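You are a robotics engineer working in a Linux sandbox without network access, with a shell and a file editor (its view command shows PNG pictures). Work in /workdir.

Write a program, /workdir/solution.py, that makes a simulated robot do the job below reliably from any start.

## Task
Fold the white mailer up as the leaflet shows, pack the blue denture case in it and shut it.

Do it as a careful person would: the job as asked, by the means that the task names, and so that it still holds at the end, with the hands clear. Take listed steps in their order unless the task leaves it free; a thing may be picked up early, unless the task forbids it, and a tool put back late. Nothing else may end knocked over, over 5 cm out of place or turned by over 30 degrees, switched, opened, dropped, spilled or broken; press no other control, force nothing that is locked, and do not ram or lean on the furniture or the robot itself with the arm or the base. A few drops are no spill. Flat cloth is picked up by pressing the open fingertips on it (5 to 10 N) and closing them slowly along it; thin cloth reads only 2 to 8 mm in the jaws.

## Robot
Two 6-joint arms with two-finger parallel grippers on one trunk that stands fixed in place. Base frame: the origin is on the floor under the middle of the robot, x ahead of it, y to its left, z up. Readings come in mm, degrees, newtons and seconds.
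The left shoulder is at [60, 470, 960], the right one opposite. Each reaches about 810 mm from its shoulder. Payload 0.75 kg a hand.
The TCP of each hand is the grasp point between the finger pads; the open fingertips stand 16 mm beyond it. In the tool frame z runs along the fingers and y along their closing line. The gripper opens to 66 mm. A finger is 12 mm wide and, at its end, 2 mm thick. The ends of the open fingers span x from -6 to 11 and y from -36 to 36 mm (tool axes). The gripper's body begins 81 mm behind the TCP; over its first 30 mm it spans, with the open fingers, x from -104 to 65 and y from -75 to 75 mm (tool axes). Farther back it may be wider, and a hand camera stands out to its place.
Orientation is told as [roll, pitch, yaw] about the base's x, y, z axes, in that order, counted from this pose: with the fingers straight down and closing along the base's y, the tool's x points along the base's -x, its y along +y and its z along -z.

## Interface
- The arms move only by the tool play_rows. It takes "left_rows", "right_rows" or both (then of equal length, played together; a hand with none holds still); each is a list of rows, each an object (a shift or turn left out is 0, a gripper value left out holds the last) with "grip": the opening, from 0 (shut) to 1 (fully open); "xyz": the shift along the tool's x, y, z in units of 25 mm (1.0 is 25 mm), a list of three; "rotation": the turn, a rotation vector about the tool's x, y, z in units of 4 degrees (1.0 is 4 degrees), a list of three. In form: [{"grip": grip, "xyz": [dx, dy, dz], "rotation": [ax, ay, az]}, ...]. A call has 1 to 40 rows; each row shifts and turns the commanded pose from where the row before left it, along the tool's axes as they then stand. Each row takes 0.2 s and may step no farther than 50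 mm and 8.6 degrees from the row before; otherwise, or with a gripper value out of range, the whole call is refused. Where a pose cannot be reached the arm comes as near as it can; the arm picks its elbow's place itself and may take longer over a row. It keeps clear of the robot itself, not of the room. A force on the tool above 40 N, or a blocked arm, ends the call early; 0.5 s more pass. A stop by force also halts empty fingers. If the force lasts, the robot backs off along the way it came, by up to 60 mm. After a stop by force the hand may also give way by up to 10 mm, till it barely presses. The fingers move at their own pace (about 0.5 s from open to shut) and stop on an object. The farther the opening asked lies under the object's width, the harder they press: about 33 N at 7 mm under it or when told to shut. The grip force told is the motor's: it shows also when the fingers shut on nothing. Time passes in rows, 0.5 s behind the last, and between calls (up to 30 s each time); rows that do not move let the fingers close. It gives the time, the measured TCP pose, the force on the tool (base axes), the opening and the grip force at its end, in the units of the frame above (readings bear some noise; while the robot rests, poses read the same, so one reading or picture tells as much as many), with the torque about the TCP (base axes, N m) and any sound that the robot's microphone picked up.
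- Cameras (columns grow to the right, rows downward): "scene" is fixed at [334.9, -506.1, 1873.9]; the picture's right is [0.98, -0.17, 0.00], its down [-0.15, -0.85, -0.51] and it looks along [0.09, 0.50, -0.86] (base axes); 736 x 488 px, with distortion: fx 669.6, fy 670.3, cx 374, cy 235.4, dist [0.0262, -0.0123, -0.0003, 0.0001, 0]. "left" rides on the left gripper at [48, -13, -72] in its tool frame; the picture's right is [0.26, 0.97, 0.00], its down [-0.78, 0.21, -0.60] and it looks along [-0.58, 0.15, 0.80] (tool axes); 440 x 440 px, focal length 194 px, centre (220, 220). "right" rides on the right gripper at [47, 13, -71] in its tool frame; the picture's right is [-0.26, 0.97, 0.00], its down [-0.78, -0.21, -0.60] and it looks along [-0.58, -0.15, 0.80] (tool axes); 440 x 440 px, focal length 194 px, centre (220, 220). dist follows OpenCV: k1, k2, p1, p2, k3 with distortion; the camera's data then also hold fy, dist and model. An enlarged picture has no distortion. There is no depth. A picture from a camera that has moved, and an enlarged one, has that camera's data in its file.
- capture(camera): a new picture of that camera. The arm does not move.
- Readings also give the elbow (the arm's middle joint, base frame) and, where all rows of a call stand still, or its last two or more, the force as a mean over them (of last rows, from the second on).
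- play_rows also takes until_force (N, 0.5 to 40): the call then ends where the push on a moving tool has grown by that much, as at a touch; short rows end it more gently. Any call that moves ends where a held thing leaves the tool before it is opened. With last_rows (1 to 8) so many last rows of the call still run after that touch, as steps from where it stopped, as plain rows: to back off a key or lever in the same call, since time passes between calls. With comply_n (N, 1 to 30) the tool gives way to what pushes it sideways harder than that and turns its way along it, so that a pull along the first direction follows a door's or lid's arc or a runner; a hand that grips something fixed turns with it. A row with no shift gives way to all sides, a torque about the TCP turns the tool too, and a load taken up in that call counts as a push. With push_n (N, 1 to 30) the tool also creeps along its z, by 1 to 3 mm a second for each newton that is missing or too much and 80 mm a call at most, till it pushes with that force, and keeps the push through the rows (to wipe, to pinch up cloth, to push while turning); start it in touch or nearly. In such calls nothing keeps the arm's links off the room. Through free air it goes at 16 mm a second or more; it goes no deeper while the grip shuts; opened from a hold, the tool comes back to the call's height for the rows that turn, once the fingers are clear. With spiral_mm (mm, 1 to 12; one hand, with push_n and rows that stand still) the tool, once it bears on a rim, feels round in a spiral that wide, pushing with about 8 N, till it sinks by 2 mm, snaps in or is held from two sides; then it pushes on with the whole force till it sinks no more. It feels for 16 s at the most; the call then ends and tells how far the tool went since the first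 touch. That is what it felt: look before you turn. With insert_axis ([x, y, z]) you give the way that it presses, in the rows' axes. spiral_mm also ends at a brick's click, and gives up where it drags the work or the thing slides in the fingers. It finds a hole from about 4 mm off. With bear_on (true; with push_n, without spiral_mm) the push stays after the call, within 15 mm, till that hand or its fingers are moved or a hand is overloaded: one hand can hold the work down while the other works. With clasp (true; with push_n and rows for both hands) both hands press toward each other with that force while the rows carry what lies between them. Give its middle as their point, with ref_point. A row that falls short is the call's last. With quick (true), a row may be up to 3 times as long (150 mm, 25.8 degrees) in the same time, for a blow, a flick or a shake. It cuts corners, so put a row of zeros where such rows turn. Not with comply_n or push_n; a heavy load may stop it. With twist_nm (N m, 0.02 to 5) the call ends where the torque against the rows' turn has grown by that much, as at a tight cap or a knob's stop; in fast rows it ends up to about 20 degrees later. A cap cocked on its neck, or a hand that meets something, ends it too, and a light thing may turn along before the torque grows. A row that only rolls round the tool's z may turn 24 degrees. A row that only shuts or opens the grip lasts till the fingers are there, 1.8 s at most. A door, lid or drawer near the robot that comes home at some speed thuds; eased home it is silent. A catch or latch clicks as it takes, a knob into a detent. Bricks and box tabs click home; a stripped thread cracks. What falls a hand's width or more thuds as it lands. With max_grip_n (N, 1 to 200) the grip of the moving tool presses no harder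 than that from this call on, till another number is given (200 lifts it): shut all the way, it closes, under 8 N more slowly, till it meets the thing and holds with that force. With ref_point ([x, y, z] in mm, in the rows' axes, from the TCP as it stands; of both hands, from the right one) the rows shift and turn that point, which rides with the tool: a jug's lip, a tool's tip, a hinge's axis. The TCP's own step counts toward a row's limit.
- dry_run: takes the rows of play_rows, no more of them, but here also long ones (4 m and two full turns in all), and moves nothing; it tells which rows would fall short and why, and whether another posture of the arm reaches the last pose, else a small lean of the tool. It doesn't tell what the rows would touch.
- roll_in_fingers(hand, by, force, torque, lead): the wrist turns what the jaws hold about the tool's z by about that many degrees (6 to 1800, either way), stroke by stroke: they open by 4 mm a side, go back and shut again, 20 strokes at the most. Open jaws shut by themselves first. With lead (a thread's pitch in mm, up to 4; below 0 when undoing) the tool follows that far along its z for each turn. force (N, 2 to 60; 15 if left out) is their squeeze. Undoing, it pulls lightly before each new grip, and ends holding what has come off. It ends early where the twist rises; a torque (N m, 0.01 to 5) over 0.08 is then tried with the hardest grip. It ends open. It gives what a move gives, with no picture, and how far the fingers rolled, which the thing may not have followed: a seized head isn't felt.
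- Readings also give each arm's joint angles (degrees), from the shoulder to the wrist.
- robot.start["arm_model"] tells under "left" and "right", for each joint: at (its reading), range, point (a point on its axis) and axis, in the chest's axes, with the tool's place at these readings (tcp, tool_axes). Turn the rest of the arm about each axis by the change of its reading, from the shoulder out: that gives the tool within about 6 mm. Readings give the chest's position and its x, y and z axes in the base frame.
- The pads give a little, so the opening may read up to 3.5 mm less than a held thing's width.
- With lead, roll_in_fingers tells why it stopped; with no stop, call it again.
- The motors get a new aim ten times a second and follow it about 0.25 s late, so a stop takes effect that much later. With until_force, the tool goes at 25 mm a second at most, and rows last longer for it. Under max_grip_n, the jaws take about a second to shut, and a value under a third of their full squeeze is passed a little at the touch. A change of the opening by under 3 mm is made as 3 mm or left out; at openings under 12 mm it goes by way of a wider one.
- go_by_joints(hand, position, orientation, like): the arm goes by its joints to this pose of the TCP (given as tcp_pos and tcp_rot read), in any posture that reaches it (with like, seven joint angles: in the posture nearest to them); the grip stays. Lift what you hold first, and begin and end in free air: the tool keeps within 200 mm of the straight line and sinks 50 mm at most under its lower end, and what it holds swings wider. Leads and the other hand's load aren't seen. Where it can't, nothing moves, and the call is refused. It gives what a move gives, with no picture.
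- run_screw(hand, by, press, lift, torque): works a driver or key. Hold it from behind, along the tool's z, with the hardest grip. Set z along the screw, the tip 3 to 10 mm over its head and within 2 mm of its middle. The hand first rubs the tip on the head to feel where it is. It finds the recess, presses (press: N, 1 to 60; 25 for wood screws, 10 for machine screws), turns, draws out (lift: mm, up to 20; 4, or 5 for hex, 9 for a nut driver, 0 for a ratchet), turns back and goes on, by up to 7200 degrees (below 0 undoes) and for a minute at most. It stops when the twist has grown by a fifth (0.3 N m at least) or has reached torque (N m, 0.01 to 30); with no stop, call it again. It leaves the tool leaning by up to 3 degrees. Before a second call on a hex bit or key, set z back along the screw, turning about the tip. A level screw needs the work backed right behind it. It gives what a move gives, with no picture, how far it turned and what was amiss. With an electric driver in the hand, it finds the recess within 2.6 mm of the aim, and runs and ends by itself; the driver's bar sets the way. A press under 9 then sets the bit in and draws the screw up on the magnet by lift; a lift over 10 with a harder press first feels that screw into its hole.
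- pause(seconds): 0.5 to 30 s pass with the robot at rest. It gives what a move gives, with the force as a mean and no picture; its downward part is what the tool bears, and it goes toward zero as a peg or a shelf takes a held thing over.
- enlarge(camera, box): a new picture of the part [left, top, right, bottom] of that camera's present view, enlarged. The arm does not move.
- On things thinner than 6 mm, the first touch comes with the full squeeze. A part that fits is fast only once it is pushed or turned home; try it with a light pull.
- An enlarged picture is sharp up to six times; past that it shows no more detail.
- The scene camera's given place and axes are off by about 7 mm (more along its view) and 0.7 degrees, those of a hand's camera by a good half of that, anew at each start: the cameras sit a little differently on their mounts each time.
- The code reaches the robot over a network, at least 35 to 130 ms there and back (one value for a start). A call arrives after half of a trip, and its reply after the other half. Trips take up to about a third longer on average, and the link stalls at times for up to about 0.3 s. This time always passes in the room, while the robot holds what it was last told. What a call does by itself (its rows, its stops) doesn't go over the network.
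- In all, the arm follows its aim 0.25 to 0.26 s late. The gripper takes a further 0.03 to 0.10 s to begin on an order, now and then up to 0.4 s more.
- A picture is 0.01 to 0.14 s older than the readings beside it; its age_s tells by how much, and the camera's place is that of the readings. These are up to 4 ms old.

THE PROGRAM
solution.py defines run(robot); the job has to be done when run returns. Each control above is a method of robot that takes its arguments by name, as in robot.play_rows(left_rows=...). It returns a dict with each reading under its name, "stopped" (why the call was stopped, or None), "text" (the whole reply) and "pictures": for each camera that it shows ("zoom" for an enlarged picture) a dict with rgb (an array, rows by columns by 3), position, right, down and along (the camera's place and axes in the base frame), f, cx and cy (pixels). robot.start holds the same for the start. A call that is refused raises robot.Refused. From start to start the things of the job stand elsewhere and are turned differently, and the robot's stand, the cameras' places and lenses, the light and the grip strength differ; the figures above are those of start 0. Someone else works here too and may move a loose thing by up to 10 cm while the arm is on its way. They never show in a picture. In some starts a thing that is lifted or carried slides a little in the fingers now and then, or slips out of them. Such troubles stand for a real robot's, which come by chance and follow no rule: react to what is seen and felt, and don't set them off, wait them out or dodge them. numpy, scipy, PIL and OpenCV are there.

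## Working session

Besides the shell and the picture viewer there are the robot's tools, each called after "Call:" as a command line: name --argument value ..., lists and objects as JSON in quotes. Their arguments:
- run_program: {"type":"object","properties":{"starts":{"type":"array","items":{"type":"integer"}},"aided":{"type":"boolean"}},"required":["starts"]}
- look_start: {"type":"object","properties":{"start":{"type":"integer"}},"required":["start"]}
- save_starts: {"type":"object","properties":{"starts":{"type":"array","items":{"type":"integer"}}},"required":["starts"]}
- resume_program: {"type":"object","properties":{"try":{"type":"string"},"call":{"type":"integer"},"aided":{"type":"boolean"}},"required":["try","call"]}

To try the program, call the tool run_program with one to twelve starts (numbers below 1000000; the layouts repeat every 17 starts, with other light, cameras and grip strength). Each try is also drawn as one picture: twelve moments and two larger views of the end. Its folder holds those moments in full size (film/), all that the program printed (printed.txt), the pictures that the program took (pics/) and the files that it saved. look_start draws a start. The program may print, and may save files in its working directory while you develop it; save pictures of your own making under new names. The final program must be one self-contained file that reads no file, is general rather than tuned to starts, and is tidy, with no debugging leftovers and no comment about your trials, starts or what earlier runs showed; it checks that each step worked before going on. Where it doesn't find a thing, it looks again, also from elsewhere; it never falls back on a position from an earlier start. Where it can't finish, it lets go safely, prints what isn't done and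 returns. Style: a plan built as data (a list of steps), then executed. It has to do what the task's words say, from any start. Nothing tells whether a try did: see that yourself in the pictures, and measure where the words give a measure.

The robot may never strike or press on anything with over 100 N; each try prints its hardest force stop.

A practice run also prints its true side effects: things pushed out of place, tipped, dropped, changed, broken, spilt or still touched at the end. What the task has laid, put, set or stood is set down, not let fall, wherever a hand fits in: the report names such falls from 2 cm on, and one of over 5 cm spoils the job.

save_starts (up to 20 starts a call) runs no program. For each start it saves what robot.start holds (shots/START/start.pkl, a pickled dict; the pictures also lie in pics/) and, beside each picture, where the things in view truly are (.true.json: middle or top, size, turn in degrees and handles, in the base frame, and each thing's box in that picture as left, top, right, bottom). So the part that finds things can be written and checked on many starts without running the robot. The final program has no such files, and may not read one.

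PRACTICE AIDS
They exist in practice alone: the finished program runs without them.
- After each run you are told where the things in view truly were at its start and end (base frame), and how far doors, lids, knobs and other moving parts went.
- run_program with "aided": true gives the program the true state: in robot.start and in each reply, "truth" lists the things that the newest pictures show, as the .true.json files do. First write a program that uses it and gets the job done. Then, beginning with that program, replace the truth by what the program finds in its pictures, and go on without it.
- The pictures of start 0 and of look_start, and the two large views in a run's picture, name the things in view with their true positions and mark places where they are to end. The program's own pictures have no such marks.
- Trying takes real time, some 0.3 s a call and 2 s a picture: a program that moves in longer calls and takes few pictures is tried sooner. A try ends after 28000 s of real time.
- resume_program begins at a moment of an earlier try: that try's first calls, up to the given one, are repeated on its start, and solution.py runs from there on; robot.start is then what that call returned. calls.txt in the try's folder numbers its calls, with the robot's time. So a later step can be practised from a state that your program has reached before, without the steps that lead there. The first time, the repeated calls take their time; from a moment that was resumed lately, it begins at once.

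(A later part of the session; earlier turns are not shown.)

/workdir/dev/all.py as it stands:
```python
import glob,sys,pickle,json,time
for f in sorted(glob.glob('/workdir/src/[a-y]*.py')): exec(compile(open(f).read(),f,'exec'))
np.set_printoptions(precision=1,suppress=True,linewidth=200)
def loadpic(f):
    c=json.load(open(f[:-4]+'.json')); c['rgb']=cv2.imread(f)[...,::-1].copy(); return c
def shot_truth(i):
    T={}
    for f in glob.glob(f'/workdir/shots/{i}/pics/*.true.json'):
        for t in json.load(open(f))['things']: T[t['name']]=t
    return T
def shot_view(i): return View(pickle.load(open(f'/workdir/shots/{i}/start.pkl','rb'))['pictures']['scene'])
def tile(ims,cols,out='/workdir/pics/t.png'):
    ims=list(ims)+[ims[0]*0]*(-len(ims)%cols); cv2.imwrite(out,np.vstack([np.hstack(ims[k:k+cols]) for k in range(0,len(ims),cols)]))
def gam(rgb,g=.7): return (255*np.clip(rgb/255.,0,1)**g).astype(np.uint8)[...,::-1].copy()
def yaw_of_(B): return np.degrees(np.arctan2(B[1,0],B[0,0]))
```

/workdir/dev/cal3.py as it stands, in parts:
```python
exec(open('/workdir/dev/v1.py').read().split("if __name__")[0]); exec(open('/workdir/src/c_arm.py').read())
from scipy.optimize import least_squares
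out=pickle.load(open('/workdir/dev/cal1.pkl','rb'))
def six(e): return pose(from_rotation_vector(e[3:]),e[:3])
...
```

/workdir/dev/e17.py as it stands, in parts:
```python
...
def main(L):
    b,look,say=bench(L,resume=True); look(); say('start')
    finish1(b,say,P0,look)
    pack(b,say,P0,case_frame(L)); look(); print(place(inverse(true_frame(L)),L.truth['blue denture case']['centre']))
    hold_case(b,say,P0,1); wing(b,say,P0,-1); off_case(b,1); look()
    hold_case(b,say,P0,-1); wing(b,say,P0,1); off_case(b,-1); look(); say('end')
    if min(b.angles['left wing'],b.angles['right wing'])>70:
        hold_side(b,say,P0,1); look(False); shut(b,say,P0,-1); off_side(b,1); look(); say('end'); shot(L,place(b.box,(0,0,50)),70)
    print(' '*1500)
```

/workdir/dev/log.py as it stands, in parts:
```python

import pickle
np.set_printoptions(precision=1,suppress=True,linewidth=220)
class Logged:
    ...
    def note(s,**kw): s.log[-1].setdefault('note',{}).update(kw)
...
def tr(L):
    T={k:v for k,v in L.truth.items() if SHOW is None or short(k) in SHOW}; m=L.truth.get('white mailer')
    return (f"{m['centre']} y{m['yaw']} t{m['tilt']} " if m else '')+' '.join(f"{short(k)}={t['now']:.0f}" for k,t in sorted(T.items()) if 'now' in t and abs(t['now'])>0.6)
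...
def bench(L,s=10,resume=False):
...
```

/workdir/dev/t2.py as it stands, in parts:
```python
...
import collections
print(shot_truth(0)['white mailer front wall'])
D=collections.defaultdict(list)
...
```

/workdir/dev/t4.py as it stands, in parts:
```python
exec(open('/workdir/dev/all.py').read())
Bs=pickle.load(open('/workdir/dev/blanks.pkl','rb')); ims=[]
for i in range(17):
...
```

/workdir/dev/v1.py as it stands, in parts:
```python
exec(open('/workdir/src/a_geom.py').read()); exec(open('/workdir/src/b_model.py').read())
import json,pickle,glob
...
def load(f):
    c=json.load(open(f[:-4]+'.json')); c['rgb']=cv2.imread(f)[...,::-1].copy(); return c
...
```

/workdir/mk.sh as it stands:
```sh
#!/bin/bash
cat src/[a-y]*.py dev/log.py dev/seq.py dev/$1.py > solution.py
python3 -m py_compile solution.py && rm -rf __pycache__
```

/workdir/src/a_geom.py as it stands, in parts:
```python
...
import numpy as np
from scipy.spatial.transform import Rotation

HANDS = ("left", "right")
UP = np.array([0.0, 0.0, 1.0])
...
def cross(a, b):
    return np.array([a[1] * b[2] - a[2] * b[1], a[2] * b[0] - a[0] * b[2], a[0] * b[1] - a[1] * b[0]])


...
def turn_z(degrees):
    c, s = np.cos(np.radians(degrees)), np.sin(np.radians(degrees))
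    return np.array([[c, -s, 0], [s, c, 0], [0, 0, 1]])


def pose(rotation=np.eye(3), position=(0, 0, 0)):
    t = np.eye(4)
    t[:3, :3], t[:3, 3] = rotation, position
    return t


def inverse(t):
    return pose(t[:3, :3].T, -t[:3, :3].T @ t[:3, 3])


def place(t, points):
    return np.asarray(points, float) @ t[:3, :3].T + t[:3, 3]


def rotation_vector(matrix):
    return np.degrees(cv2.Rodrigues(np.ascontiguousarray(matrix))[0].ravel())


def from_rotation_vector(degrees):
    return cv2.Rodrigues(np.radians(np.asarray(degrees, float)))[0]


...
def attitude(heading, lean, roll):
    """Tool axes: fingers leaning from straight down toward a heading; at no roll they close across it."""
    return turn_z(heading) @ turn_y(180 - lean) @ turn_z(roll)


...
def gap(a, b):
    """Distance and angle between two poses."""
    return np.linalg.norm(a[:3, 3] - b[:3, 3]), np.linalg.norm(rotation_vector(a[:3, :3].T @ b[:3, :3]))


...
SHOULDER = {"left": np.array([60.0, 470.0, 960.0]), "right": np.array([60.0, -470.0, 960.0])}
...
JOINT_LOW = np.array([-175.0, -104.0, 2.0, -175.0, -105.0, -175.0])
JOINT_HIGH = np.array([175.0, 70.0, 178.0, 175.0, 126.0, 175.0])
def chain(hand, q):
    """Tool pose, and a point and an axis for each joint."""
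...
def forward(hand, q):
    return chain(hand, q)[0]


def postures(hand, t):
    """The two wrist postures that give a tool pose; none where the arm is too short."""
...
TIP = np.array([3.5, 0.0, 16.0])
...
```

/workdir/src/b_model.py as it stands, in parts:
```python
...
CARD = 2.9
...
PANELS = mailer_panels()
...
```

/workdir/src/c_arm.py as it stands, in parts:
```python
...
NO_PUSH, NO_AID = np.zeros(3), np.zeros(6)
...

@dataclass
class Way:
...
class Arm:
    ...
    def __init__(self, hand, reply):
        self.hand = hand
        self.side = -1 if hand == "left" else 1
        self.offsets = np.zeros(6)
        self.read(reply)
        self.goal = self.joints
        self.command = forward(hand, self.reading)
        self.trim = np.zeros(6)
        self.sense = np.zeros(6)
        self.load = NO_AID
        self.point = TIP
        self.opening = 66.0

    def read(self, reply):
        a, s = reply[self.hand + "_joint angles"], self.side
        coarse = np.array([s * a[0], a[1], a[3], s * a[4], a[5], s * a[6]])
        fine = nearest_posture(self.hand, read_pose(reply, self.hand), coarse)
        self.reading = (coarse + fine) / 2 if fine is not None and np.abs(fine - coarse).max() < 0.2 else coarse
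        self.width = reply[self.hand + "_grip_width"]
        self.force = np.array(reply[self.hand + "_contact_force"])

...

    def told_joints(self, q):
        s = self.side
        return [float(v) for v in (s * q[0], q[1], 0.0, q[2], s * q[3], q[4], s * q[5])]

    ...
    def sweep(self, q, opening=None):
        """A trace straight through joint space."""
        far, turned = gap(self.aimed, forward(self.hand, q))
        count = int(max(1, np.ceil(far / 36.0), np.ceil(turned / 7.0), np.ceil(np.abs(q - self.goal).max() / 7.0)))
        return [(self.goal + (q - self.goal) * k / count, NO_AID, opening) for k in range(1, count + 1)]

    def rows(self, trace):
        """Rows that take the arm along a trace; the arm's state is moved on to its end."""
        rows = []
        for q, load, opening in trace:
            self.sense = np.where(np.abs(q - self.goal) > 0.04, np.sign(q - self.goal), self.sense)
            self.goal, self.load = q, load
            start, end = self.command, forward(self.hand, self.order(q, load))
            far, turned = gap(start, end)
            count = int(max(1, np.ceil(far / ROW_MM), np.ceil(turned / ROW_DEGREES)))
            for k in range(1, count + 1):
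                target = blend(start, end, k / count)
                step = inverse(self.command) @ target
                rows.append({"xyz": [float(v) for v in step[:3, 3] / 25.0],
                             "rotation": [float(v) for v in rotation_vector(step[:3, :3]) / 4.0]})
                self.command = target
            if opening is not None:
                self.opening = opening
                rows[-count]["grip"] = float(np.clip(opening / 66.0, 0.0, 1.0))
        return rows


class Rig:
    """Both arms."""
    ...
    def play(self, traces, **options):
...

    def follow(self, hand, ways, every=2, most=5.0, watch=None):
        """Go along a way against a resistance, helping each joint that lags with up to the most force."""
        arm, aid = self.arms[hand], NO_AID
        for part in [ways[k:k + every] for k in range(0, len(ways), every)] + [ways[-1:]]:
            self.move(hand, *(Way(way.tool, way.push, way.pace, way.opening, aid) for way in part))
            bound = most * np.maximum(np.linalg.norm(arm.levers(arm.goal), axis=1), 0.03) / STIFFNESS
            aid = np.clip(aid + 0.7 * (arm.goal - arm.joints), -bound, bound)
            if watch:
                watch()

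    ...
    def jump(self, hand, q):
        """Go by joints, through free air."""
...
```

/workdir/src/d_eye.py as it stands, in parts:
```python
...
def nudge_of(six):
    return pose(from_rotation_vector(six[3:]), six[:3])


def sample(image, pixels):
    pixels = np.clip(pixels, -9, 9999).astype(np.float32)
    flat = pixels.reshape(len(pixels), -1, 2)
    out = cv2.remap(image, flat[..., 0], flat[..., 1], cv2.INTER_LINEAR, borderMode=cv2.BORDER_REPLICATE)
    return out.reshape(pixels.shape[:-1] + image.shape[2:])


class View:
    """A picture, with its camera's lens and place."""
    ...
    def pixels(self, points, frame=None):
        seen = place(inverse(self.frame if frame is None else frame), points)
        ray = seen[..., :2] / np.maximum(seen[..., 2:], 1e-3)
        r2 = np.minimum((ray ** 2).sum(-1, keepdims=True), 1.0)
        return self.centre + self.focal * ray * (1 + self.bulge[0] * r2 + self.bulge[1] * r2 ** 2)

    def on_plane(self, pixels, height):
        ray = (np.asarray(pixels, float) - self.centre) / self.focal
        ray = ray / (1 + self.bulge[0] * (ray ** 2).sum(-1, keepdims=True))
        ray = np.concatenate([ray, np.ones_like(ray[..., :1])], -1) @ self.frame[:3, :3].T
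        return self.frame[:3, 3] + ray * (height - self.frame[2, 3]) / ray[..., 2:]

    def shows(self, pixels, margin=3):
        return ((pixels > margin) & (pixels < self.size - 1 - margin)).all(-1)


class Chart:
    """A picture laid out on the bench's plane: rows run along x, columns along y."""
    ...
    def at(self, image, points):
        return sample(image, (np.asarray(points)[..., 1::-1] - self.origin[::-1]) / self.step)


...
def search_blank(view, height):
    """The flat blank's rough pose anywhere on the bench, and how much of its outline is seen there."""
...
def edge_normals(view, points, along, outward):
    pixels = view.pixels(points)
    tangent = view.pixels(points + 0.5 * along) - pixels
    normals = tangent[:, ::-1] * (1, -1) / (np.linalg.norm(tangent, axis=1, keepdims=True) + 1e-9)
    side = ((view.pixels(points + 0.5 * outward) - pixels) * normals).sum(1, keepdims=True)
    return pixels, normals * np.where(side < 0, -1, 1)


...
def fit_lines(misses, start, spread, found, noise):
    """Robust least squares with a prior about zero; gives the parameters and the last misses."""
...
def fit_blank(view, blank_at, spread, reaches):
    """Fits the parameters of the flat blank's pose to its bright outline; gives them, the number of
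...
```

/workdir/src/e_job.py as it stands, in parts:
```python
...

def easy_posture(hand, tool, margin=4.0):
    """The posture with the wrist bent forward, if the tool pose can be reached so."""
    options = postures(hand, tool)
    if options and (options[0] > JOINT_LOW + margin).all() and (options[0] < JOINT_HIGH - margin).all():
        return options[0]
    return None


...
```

View /workdir/pics/t.png

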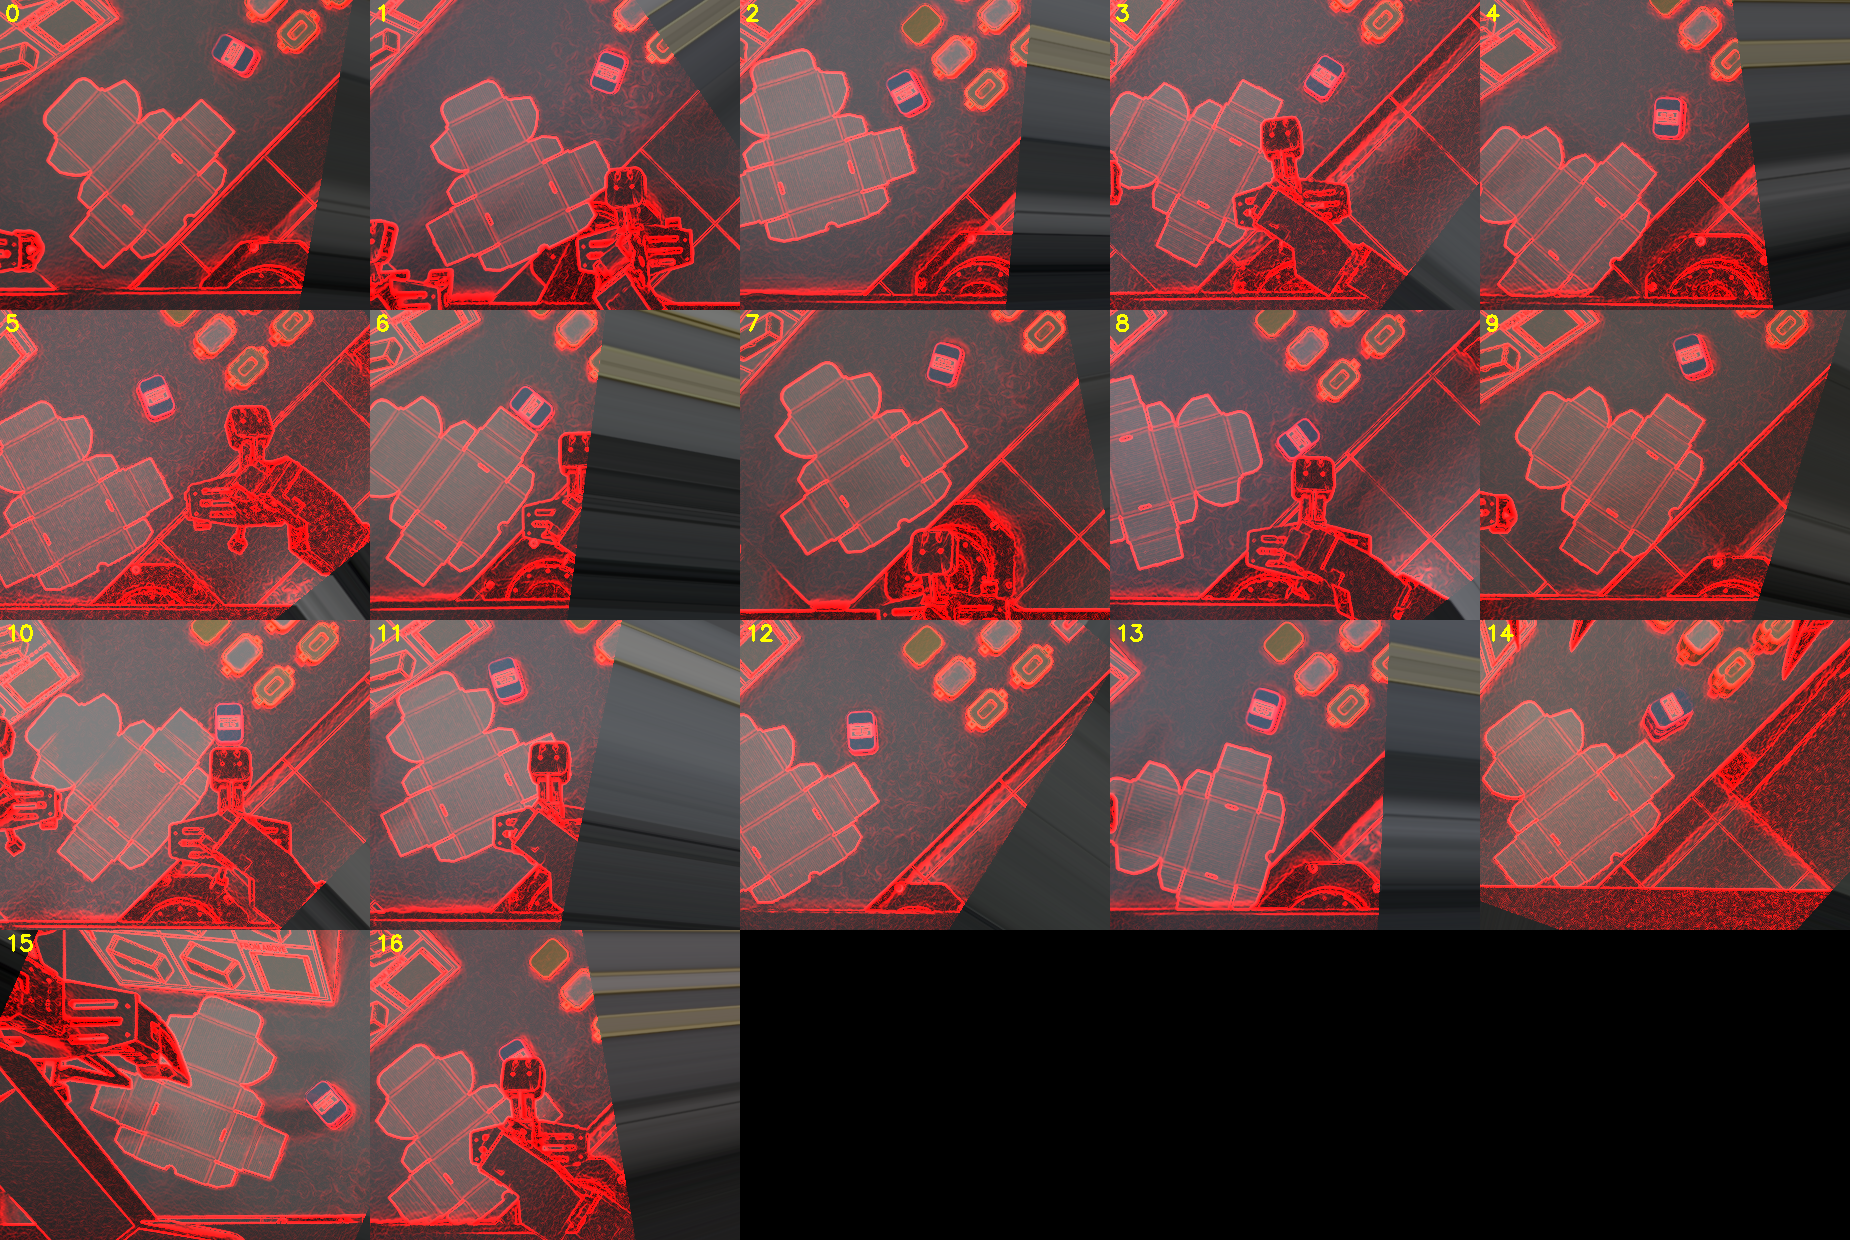

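```bash
cd /workdir; export OMP_NUM_THREADS=1 OPENBLAS_NUM_THREADS=1; cat >> src/d_eye.py <<'E'


# ---------------------------------------------------------------- the bench and the case

def rough_cells(chart):
    """Where the chart shows anything but the bare, smooth bench top."""
    steep = np.linalg.norm(cv2.GaussianBlur(chart.slope, (0, 0), 0.8), axis=2)
    return (steep > 0.012 * chart.step) | ~chart.seen


def find_bench_edge(chart, blank):
    """Outward normal and distance from the origin of the bench's edge that runs before the robot."""
    rough = rough_cells(chart)
    covered = np.zeros(rough.shape, np.uint8)
    for panel in PANELS.values():
        corners = (place(blank, np.c_[panel[3], np.zeros(len(panel[3]))])[:, 1::-1] - chart.origin[::-1]) / chart.step
        cv2.fillPoly(covered, [corners.astype(np.int32)], 1)
    steep = np.linalg.norm(chart.slope, axis=2)
    chosen = (steep > 0.02 * chart.step) & (chart.cells[..., 0] > 215) & (cv2.dilate(covered, np.ones((11, 11))) == 0)
    cells, facing = chart.cells[chosen], chart.slope[chosen] / steep[chosen, None]
    lines = []
    for heading in np.arange(80.0, 280.0, 0.5):
        normal, along = turn_z(heading)[:2, 0], turn_z(heading)[:2, 1]
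        votes = cells[np.abs(facing @ normal) > 0.97]
        votes = votes[sum(chart.at(rough.astype(np.float32), votes - d * normal) for d in (12, 20, 30)) < 0.5]
        runs = np.unique(np.c_[np.rint(votes @ normal / 4), np.rint(votes @ along / 8)], axis=0)
        for far, count in zip(*np.unique(runs[:, 0], return_counts=True)):
            if 8 * count > 130 and 4 * far > normal @ blank[:2, 3] + 30:
                lines.append((count, 4 * far - normal @ (370.0, 0.0), normal, votes[np.abs(votes @ normal - 4 * far) < 5]))
    if not lines:
        return None
    nearest = min(lines, key=lambda line: line[1])
    votes = max((line for line in lines if line[1] < nearest[1] + 12 and line[2] @ nearest[2] > 0.98),
                key=lambda line: line[0])[3]
    normal = np.linalg.svd(votes - votes.mean(0), full_matrices=False)[2][1]
    normal = normal * np.sign(normal @ nearest[2])
    return normal, normal @ votes.mean(0)


CASE_WIDTH, CASE_LENGTH, CASE_HEIGHT = 56.0, 80.0, 28.0


def case_hull(corner=14.0):
    ring = np.radians(np.arange(0.0, 360.0, 15.0) + 7.5)
    ring = np.stack([np.cos(ring), np.sin(ring)], 1)
    middles = np.sign(ring) * (CASE_WIDTH / 2 - corner, CASE_LENGTH / 2 - corner)
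    return np.vstack([np.c_[middles + (corner - inset) * ring, np.full(len(ring), z)]
                      for inset, z in ((2.5, 0.5), (0.0, 4.0), (0.0, CASE_HEIGHT - 4.0), (3.0, CASE_HEIGHT))])


CASE_HULL = case_hull()


def blueness(rgb):
    rgb = cv2.GaussianBlur(rgb, (0, 0), 0.7)
    return (rgb[..., 2] - rgb[..., 0]) / (rgb.sum(2) / 1.5 + 20)


def blue_patches(view):
    """The outlines of the blue things in a picture, with parts that a label divides joined, largest first."""
    blue = blueness(view.rgb)
    plain = np.median(blue)
    mask = (blue > plain + max(0.16, 0.45 * (np.percentile(blue, 99.9) - plain))).astype(np.uint8)
    mask = cv2.morphologyEx(mask, cv2.MORPH_OPEN, np.ones((2, 2)), anchor=(0, 0)) if False else cv2.medianBlur(mask, 3)
    reach = int(np.sqrt(mask.sum()) * 0.5) | 1
    count, labels = cv2.connectedComponents(cv2.dilate(mask, np.ones((reach, reach), np.uint8)))
    patches = [np.argwhere((labels == k) & (mask > 0))[:, ::-1] for k in range(1, count)]
    return sorted((p for p in patches if len(p) > 40), key=len, reverse=True)


def find_case(view, height):
    """The pose of the case standing on a surface at this height, and how far its outline misses, in mm."""
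    compass = np.radians(np.arange(0.0, 360.0, 7.5))
    compass = np.stack([np.cos(compass), np.sin(compass)])
    best = (None, np.inf)
    for patch in blue_patches(view)[:3]:
        outline = cv2.convexHull(patch.astype(np.int32))[:, 0]
        extent = (view.on_plane(outline, height + 20)[:, :2] @ compass).max(0)
        middle = view.on_plane(patch.mean(0), height + 22)
        pixel = np.linalg.norm(view.on_plane(patch.mean(0) + (0.7, 0.7), height + 22) - middle)

        def case_at(x):
            return pose(turn_z(x[2]), (middle[0] + x[0], middle[1] + x[1], height))

        def misses(x):
            flat = view.on_plane(view.pixels(place(case_at(x), CASE_HULL)), height + 20)
            return (flat[:, :2] @ compass).max(0) - extent - 0.3 * pixel

        x = min((np.array([0.0, 0.0, yaw]) for yaw in range(-90, 90, 6)), key=lambda x: np.std(misses(x)))
        for noise in (6.0, 3.0, 1.5, 1.0):
            x, left = fit_lines(misses, x, np.array([50.0, 50.0, 900.0]), np.ones(len(extent)), noise)
        if np.percentile(np.abs(left), 85) < best[1]:
            best = (case_at(x), np.percentile(np.abs(left), 85))
    return best
E
sed -i 's/    mask = cv2.morphologyEx(mask, cv2.MORPH_OPEN.*$/    mask = cv2.medianBlur(mask, 3)/' src/d_eye.py
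cat > dev/t5.py <<'E'
exec(open('/workdir/dev/all.py').read())
Bs=pickle.load(open('/workdir/dev/blanks.pkl','rb')); ims=[]
for i in range(17):
    v=shot_view(i); T=shot_truth(i); m=T['white mailer']; B=pose(turn_z(m['yaw']),(*m['centre'][:2],740))
    x,g,n=fit_blank(v,lambda x:v.told@inverse(v.told@nudge_of(x))@Bs[i],[1]*6,()) if 0 else (0,0,0)
    v.frame=B@inverse(Bs[i])@v.told
    c=Chart(v,740.,2.0); t0=time.time(); e=find_bench_edge(c,B); C,ms=find_case(v,740.); t=T['blue denture case']
    print(i,e and (round(np.degrees(np.arctan2(*e[0][::-1])),1),round(-e[1]*2**.5),round(e[1]-e[0]@(370,0))),'case',C is not None and (C[:2,3]-t['centre'][:2],round(float((yaw_of_(C)-t['yaw']+90)%180-90),1)),round(ms,1),round(time.time()-t0,1))
    im=gam(c.rgb,.6); im[rough_cells(c)]//=2
    if e: im[np.abs(c.cells@e[0]-e[1])<1.5]=(0,0,255)
    ims.append(cv2.resize(im[::-1,::-1][20:360,100:500],None,fx=.8,fy=.8,interpolation=cv2.INTER_AREA)); cv2.putText(ims[-1],str(i),(5,20),0,.7,(0,255,255),2)
tile(ims,5)
E
python3 dev/t5.py
```

```text
0 (np.float64(-137.4), 300, 60) case (array([1.3, 2.9]), 1.3) 0.7 0.6
1 (np.float64(-135.0), 270, 71) case (array([-1.5,  0.9]), -0.7) 0.5 0.5
2 (np.float64(-136.6), 276, 74) case (array([ 0.3, -2.1]), 0.4) 0.8 0.5
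3 (np.float64(-138.0), 400, -8) case (array([-5.3,  3.9]), 0.7) 0.8 0.6
4 (np.float64(-135.2), 342, 20) case (array([-0.6,  1.6]), 0.1) 0.4 0.5
5 (np.float64(-139.3), 404, -5) case (array([-1.6, -0.2]), 0.9) 0.6 0.6
6 (np.float64(-134.8), 339, 21) case (array([ 0.2, -0.6]), 0.0) 0.6 0.4
7 (np.float64(-137.9), 305, 59) case (array([ 0.2, -1.9]), -0.4) 0.5 0.6
8 (np.float64(-133.0), 512, -110) case (array([-0.4,  2.8]), 0.6) 0.4 0.7
9 (np.float64(175.5), 497, 18) case (array([-4. ,  4.3]), -0.2) 0.8 0.6
10 (np.float64(-137.5), 319, 47) case (array([-1. ,  1.6]), 0.3) 0.8 0.6
11 (np.float64(172.2), 475, 31) case (array([-0.6,  1.6]), 0.7) 0.3 0.4
12 (np.float64(-133.0), 439, -58) case (array([-0.1, -0.5]), -0.1) 0.4 0.5
13 (np.float64(-135.6), 271, 73) case (array([ 0.8, -1.9]), 0.1) 0.8 0.5
14 (np.float64(-141.2), 455, -33) case (array([ 3.6, -0.2]), 3.7) 2.0 0.8
15 (np.float64(127.5), 136, 129) case (array([-1. , -1.2]), -1.0) 1.3 0.5
16 None case (array([28.1, 15.8]), 65.3) 21.0 0.4
```

View /workdir/pics/t.png

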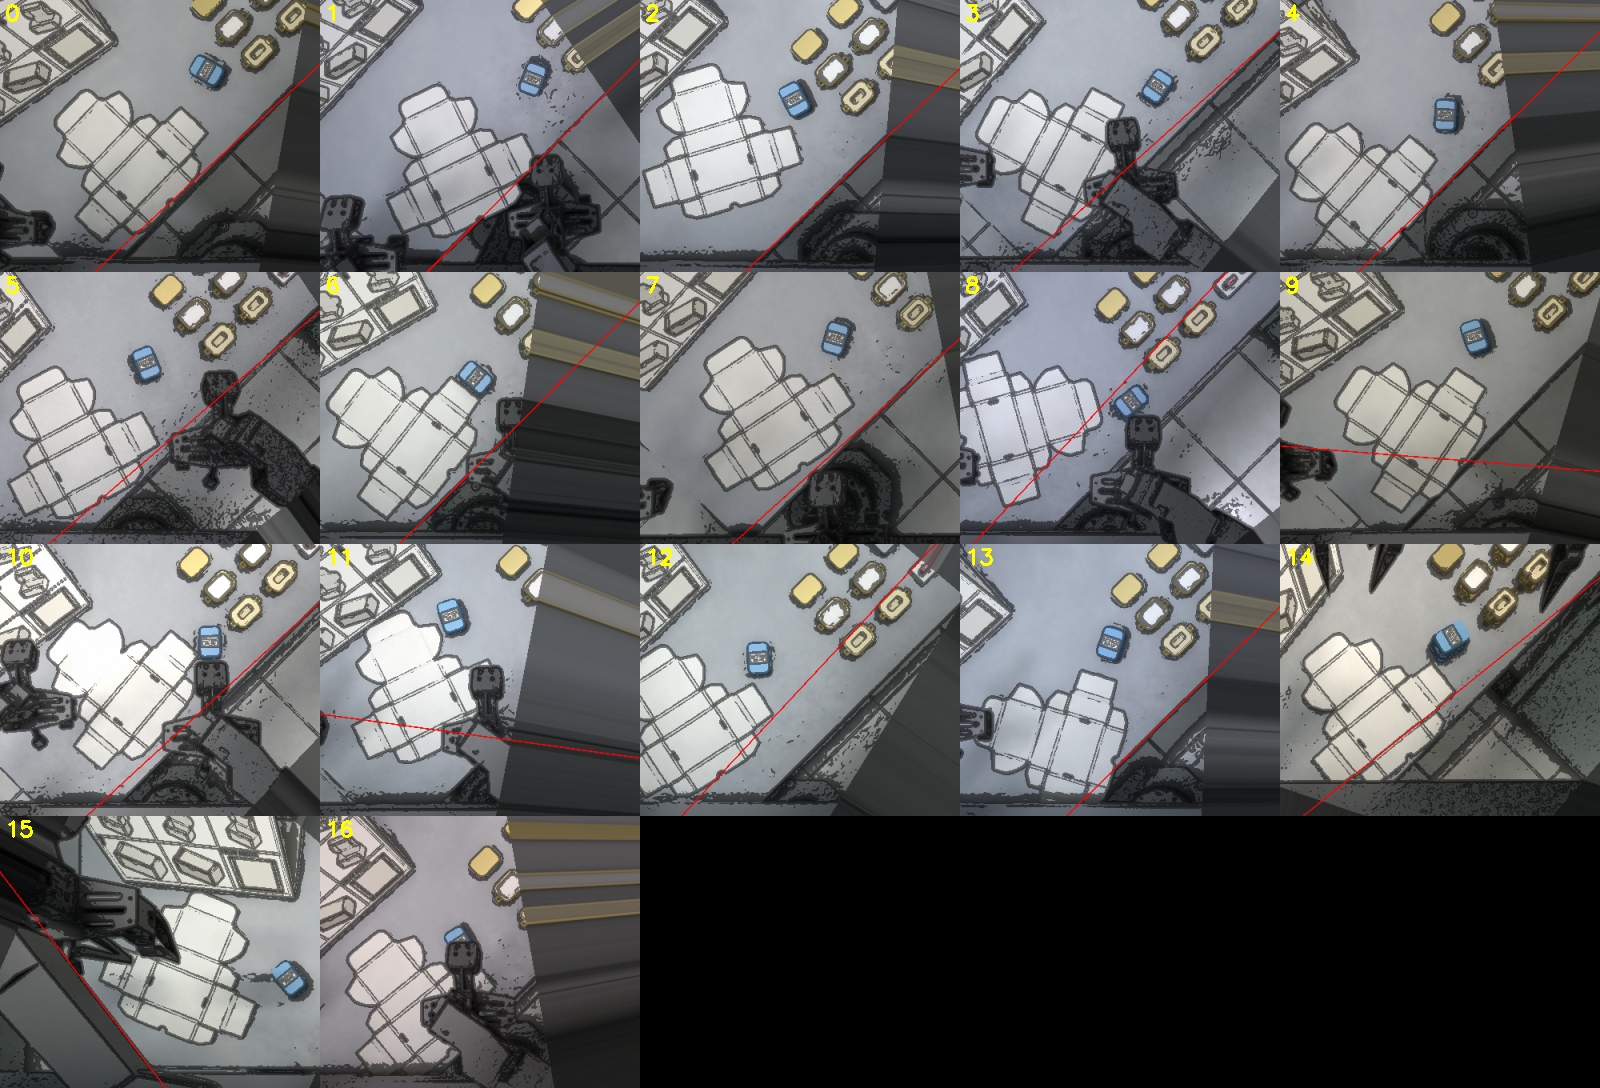

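```bash
cd /workdir; export OMP_NUM_THREADS=1 OPENBLAS_NUM_THREADS=1; git mv 2>/dev/null; mv src/e_job.py src/f_job.py
python3 - <<'E'
s=open('src/a_geom.py').read()
s=s.replace('''def pose(rotation''','''def bearing(v):
    return np.degrees(np.arctan2(v[1], v[0]))


def pose(rotation''')
s+='''

def box_points(*spans):
    return np.stack(np.meshgrid(*(np.linspace(a, b, 3) for a, b in spans)), -1).reshape(-1, 3)


HAND_BODY = np.vstack([box_points((-19, 19), (-75, 75), (-102, -74)), box_points((-116, 12), (-28, 28), (-137, -93)),
                       box_points((19, 65), (-38, 38), (-100, -70)), box_points((-29, 29), (-29, 29), (-225, -134))])
PLATE_X, PLATE_Z = 185.0, 833.0
ARM_RADIUS = 32.0


def arm_points(hand, q):
    """Points of the hand's body, and points along the middle of the links."""
    tool, joints, _ = chain(hand, q)
    return place(tool, HAND_BODY), np.vstack([np.linspace(joints[3], joints[2], 8), np.linspace(joints[2], joints[0], 6)])


def room(hand, q, height):
    """The least room that a posture leaves to its limits (degrees), to the bench and to the trunk's plate (mm)."""
    body, links = arm_points(hand, q)

    def off_plate(points):
        return np.maximum(points[:, 0] - PLATE_X, points[:, 2] - PLATE_Z).min()

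    return min((q - JOINT_LOW).min(), (JOINT_HIGH - q).min(), q[2] - 15.0, q[4] - 6.0, 135.0 - abs(q[3]),
               body[:, 2].min() - height, off_plate(body) - 5.0, off_plate(links[:10]) - ARM_RADIUS - 5.0)


def easy_posture(hand, tool, margin=4.0):
    """The posture with the wrist bent forward, if the tool pose can be reached so."""
    options = postures(hand, tool)
    if options and (options[0] > JOINT_LOW + margin).all() and (options[0] < JOINT_HIGH - margin).all():
        return options[0]
    return None
'''
open('src/a_geom.py','w').write(s)
s=open('src/f_job.py').read(); i=s.index('def easy_posture'); j=s.index('@dataclass'); open('src/f_job.py','w').write(s[:i]+s[j:])
s=open('src/c_arm.py').read()
s=s.replace('''        self.opening = 66.0

''','''        self.opening = 66.0
        self.home = np.array([25.0 * self.side, -22.0, 112.0, 0.0, 75.0, 0.0])

''').replace('''    def told_joints(self, q):''','''    def correct(self, offsets):
        """Take up a better knowledge of how the joints stand against their readings."""
        self.goal, self.offsets = self.goal + offsets - self.offsets, offsets

    def told_joints(self, q):''').replace('''    def follow(self''','''    def sweep(self, hand, q, opening=None):
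        self.play({hand: self.arms[hand].sweep(q, opening)})

    def follow(self''')
open('src/c_arm.py','w').write(s)
s=open('src/a_geom.py').read().replace('from scipy.spatial','from scipy.optimize import least_squares\nfrom scipy.spatial'); open('src/a_geom.py','w').write(s)
E
cat > src/e_cal.py <<'E'


# ---------------------------------------------------------------- calibrating arms and cameras on the flat blank

BENCH_HEIGHT = 740.0  # a first guess only; the cameras measure it
MIDDLE = np.array([390.0, 65.0])  # where both hands work well
OFFSET_SPREAD = np.array([1.0, 0.6, 0.6, 2.2, 2.0, 2.5])
MOUNT_SPREAD = np.array([3.0, 3.0, 4.0, 0.45, 0.45, 0.45])
SCENE_SPREAD = np.array([6.0, 6.0, 10.0, 0.6, 0.6, 0.6])
SIGHT_NOISE = np.array([0.5, 0.5, 0.5, 0.2, 0.2, 0.2])


def level(x, y, height, yaw):
    return pose(turn_z(yaw), (x, y, height))


def slid(frame, x):
    """A level frame, shifted along its own x and y and turned about its z."""
    return frame @ level(x[0], x[1], 0.0, x[2])


def rough_turn(view, blank):
    """The turn of a hand's camera that best lays the blank's outline on the bright edges of its picture."""
    light = cv2.GaussianBlur(np.log(view.grey + 0.3 * np.percentile(view.grey, 95)), (0, 0), 2.5)
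    slope = np.stack(np.gradient(light)[::-1], -1)
    slope = slope / (np.linalg.norm(slope, axis=2, keepdims=True) + 0.01)
    points, outward = place(blank, RIM[::2]), RIM_OUT[::2] @ blank[:3, :3].T
    normals = edge_normals(view, points, np.cross(UP, outward), outward)[1]

    def score(angles):
        pixels = view.pixels(points, view.frame @ pose(from_rotation_vector(angles)))
        return -((sample(slope, pixels) * normals).sum(1) * view.shows(pixels)).sum()

    steps = np.arange(-9.0, 9.1, 1.0)
    return pose(from_rotation_vector(max(((a, b, c) for a in steps for b in steps for c in steps[::3]), key=score)))


@dataclass
class Sight:
    """A hand's picture of the flat blank, and where the blank lay in it, in the camera's frame."""
    hand: str
    reading: np.ndarray
    view: View
    lie: int
    blank: np.ndarray = None


class Eyes:
    """The cameras, with what has been learnt of their true places."""

    def __init__(self, rig):
        self.rig = rig
        start = rig.robot.start["pictures"]
        self.scene = View(start["scene"])
        self.lenses = {hand: View(start[hand]) for hand in HANDS}
        self.told_mounts = {hand: inverse(arm.tool) @ self.lenses[hand].told for hand, arm in rig.arms.items()}
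        self.mounts = dict(self.told_mounts)
        self.lies, self.sights, self.scene_views = [], [], []

    def overview(self):
        view = View(self.rig.robot.capture(camera="scene")["pictures"]["scene"])
        view.frame = self.scene.frame
        return view

    def close_up(self, points, margin=25.0):
        """An enlarged picture of the scene round some points."""
        scale = self.scene.focal[0] / np.linalg.norm(points.mean(0) - self.scene.frame[:3, 3])
        pixels, size = self.scene.pixels(points), self.scene.size
        low, high = pixels.min(0) - margin * scale, pixels.max(0) + margin * scale
        half = size / 2 * np.clip(((high - low) / size).max(), 1 / 6, 1.0)
        middle = np.clip((low + high) / 2, half, size - half)
        box = [int(v) for v in (*np.ceil(middle - half), *np.floor(middle + half))]
        view = View(self.rig.robot.enlarge(camera="scene", box=box)["pictures"]["zoom"])
        view.frame = self.scene.frame @ inverse(self.scene.told) @ view.told
        return view

    def hand_view(self, hand):
        view = View(self.rig.robot.capture(camera=hand)["pictures"][hand])
        view.frame = self.rig.arms[hand].tool @ self.mounts[hand]
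        return view

    def hidden_share(self, hand, q, height):
        """How much of an arm stands between the scene camera and the middle of the bench."""
        below = self.scene.on_plane(self.scene.pixels(np.vstack(arm_points(hand, q))), height)
        return np.clip(1.5 - np.linalg.norm(below[:, :2] - MIDDLE - (60.0, -20.0), axis=1) / 320.0, 0.0, 1.0).mean()

    def viewpoints(self, hand, blank, count, seed):
        """Postures over the work, as unlike as can be, from which the hand's camera sees much of the blank."""
        chance, lens, height = np.random.default_rng(seed), self.lenses[hand], blank[2, 3]
        middle, rim, found = np.r_[(blank[:2, 3] + MIDDLE) / 2, height], place(blank, RIM[::4]), []
        for _ in range(2500):
            spot = middle + chance.uniform((-80, -100, 95), (60, 80, 135))
            heading = bearing(spot - SHOULDER[hand]) + chance.uniform(-55, 55)
            tool = pose(attitude(heading, chance.uniform(5, 58), chance.uniform(-180, 180)), spot)
            q = easy_posture(hand, tool, 15.0)
            if q is not None and room(hand, q, height + 60) > 14:
                pixels = lens.pixels(rim, tool @ self.mounts[hand])
                found.append(((lens.shows(pixels, 15) & (pixels[:, 1] < 170 + np.abs(pixels[:, 0] - 220))).mean(), q))
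        found = np.array([q for _, q in sorted(found, key=lambda f: -f[0])[:max(40, len(found) // 4)]])
        weights, chosen = np.array([2.0, 1.0, 1.0, 0.8, 1.0, 0.5]), [found[0]]
        while len(chosen) < count:
            apart = np.linalg.norm((found[:, None] - np.array(chosen)) * weights, axis=2).min(1)
            chosen.append(found[apart.argmax()])
        return sorted(chosen, key=lambda q: q[5])

    def measure(self, sight):
        """Finds the blank in a hand's picture, starting from where it is expected."""
        view, lie = sight.view, self.lies[sight.lie]
        view.frame = forward(sight.hand, sight.reading + self.rig.arms[sight.hand].offsets) @ self.mounts[sight.hand]
        view.frame = view.frame @ rough_turn(view, lie)
        x, good, shown = fit_blank(view, lambda p: lie @ nudge_of(p), [20, 20, 20, 6, 6, 6], (12, 8, 5, 4, 3, 2, 2))
        sight.blank = inverse(view.frame) @ lie @ nudge_of(x) if good > max(130, 0.75 * shown) else None

    def adjust(self):
        """Fits joint offsets, camera mounts and the blank's places to all sights; gives the typical miss in mm."""
        sights, first = [s for s in self.sights if s.blank is not None], self.lies
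        spread = np.r_[OFFSET_SPREAD, MOUNT_SPREAD, OFFSET_SPREAD, MOUNT_SPREAD, 20.0, [15.0, 15.0, 2.0] * len(first)]

        def unpack(z):
            x = z * spread
            offsets = dict(zip(HANDS, (x[:6], x[12:18])))
            mounts = {hand: self.told_mounts[hand] @ nudge_of(x[k:k + 6]) for hand, k in zip(HANDS, (6, 18))}
            lift = pose(position=x[24] * UP)
            return offsets, mounts, [lift @ slid(lie, p) for lie, p in zip(first, x[25:].reshape(-1, 3))]

        def misses(z):
            offsets, mounts, lies = unpack(z)
            rows = []
            for s in sights:
                seen = lies[s.lie] @ inverse(s.blank) @ inverse(mounts[s.hand])
                step = inverse(forward(s.hand, s.reading + offsets[s.hand])) @ seen
                rows.append(np.r_[step[:3, 3], rotation_vector(step[:3, :3])])
            return np.array(rows)

        def costs(z):
            scaled = misses(z) / SIGHT_NOISE
            return np.r_[(scaled / (1 + (scaled ** 2).sum(1, keepdims=True) / 25) ** 0.25).ravel(), z]

        z = least_squares(costs, np.zeros(len(spread)), diff_step=1e-4, max_nfev=25).x
        offsets, self.mounts, self.lies = unpack(z)
        for hand, arm in self.rig.arms.items():
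            arm.correct(offsets[hand])
        return np.median(np.linalg.norm(misses(z)[:, :3], axis=1))

    def place_scene(self, view, lie, seen):
        """Corrects the scene camera's place so that the blank, seen at one pose, comes to lie at the true one."""
        relative = inverse(self.scene.told) @ view.told
        marks = np.array([(x, y, CARD) for x in (-150.0, 150.0) for y in (-80.0, 200.0)])
        self.scene_views.append((view, relative, view.pixels(place(seen, marks))))

        def costs(z):
            frame = self.scene.told @ nudge_of(z * SCENE_SPREAD)
            return np.r_[np.ravel([v.pixels(place(at, marks), frame @ r) - pixels
                                   for (v, r, pixels), at in zip(self.scene_views, self.lies)]) / 0.4, z]

        self.scene.frame = self.scene.told @ nudge_of(least_squares(costs, np.zeros(6), diff_step=1e-4).x * SCENE_SPREAD)
E
cat > dev/e19.py <<'E'
def main(L):
    rig=Rig(L); eyes=Eyes(rig); t0=time.process_time()
    for h,a in rig.arms.items():
        opts=[np.r_[a.side*q1,a.home[1:]] for q1 in((25,10,-10,-30,-50) if h=='right' else (25,10,0))]
        c=[eyes.hidden_share(h,q,740.)+0.01*k for k,q in enumerate(opts)]; a.home=opts[int(np.argmin(c))]; print(h,np.array(c)*100,a.home[0]); rig.jump(h,a.home)
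    v=eyes.overview(); B,sc=search_blank(v,740.)
    v=eyes.close_up(place(B,RIM)); f=lambda x:B@level(*x); x,g,n=fit_blank(v,f,[10,10,20,3],(12,8,5,3,2)); B=f(x); print('scene',sc,g,n,B[:3,3],bearing(B[:,0]),tr(L))
    x,g,n=fit_blank(v,lambda x:B@nudge_of(x),[5,5,5,1,1,1],(3,2)); seen=B@nudge_of(x)
    eyes.lies=[B]
    for h,a in rig.arms.items():
        for q in eyes.viewpoints(h,B,12,1):
            rig.sweep(h,q,0); s=Sight(h,a.reading,eyes.hand_view(h),0); L.note(hand=h,reading=a.reading); eyes.measure(s); eyes.sights.append(s); print(h[0],q.round(),s.blank is not None)
        rig.sweep(h,a.home); v2=eyes.close_up(place(B,RIM)); x,g,n=fit_blank(v2,lambda x:B@level(*x),[10,10,20,3],(8,5,3,2)); print('moved',x,g,n)
    miss=eyes.adjust(); eyes.place_scene(v,eyes.lies[0],seen); B=eyes.lies[0]
    pickle.dump(dict(sights=[(s.hand,s.reading,s.blank) for s in eyes.sights],B=B,told=eyes.told_mounts,scene=eyes.scene.frame),open('cal.pkl','wb'))
    print(' '*1500)
    print('miss',round(miss,2),sum(s.blank is not None for s in eyes.sights),B[:3,3],round(bearing(B[:,0]),1),tr(L),*[a.offsets for a in rig.arms.values()],'cpu',round(time.process_time()-t0))
E
sed -i 's/^import pickle$/import pickle,time/' dev/log.py; ./mk.sh e19
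cat > dev/t6.py <<'E'
exec(open('/workdir/dev/all.py').read())
Bs=pickle.load(open('/workdir/dev/blanks.pkl','rb'))
class R: pass
for i in (0,8,12,14,15):
    r=R(); r.start=pickle.load(open(f'/workdir/shots/{i}/start.pkl','rb')); rig=Rig(r); eyes=Eyes(rig)
    for h,a in rig.arms.items():
        opts=[np.r_[a.side*q1,a.home[1:]] for q1 in((25,10,-10,-30,-50) if h=='right' else (25,10,0))]
        t0=time.time(); Q=eyes.viewpoints(h,Bs[i],12,1); P=[a.home]+Q+[a.home]
        S=[p+(q-p)*t for p,q in zip(P,P[1:]) for t in np.linspace(0,1,15)]
        print(i,h,np.array([eyes.hidden_share(h,q,740.) for q in opts])*100,'room',round(min(room(h,q,740) for q in S)),'tipz',round(min(forward(h,q)[2,3] for q in S)-756),'far',round(max(arm_points(h,q)[0][:,:2].sum(1).max() for q in S)),np.min(Q,0).round(),np.max(Q,0).round(),round(time.time()-t0,1))
E
python3 dev/t6.py
```

```text
0 left [0. 0. 0.] room 15 tipz 35 far 772 [ -74.   14.   43.  -94.   24. -152.] [-33.  55. 128. 107.  75. 159.] 0.6
0 right [34.5 13.4  0.3  0.   0. ] room 13 tipz 42 far 523 [  39.   24.   42. -108.   23. -154.] [ 73.  54. 107. 111.  76. 143.] 0.5
8 left [0.9 0.  0. ] room 15 tipz 20 far 810 [ -72.    7.   76.  -94.   21. -151.] [-14.  37. 143. 115.  59. 151.] 0.6
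8 right [0. 0. 0. 0. 0.] room 15 tipz 42 far 577 [  45.   42.   45.  -69.   24. -126.] [ 72.  55.  79.  77.  56. 122.] 0.2
12 left [1.3 0.  0. ] room 14 tipz 64 far 779 [ -72.   -1.   72. -118.   20. -127.] [-26.  36. 149. 117.  67. 151.] 0.6
12 right [0. 0. 0. 0. 0.] room 11 tipz 34 far 582 [  47.   33.   45.  -86.   20. -157.] [ 82.  54.  88.  88.  66. 144.] 0.3
14 left [1.9 0.  0. ] room 7 tipz 31 far 808 [ -72.    8.   48. -102.   22. -151.] [-25.  49. 138. 114.  78. 155.] 0.6
14 right [0. 0. 0. 0. 0.] room 5 tipz 30 far 543 [  42.   26.   41.  -86.   22. -134.] [ 80.  55. 108. 116.  76. 149.] 0.4
15 left [0. 0. 0.] room 14 tipz 58 far 816 [ -75.   19.   43. -106.   20. -149.] [-32.  52. 124. 117.  80. 158.] 0.6
15 right [78.2 57.4 13.5  0.   0. ] room 7 tipz 37 far 479 [  36.   17.   44. -115.   22. -118.] [ 76.  52. 116. 104.  75. 156.] 0.6
```

```bash
cd /workdir; export OMP_NUM_THREADS=1 OPENBLAS_NUM_THREADS=1; python3 - <<'E'
s=open('src/c_arm.py').read()
a=s[s.index('        """A trace straight through joint space."""'):s.index('    def rows(self')]
s=s.replace(a,'''        """A trace straight through joint space, raised where the fingers would dip."""
        start, end = self.aimed, forward(self.hand, q)
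        far, turned = gap(start, end)
        count = int(max(1, np.ceil(far / 36.0), np.ceil(turned / 7.0), np.ceil(np.abs(q - self.goal).max() / 7.0)))
        out = []
        for share in np.arange(1, count + 1) / count:
            between = self.goal + (q - self.goal) * share
            tip = place(forward(self.hand, between), TIP)
            dip = (1 - share) * place(start, TIP)[2] + share * place(end, TIP)[2] - tip[2]
            between[1] -= np.degrees(max(dip, 0.0) / np.linalg.norm((tip - SHOULDER[self.hand])[:2]))
            out.append((between, NO_AID, opening))
        return out

''')
open('src/c_arm.py','w').write(s)
E
./mk.sh e19
```

```text
(no output)
```

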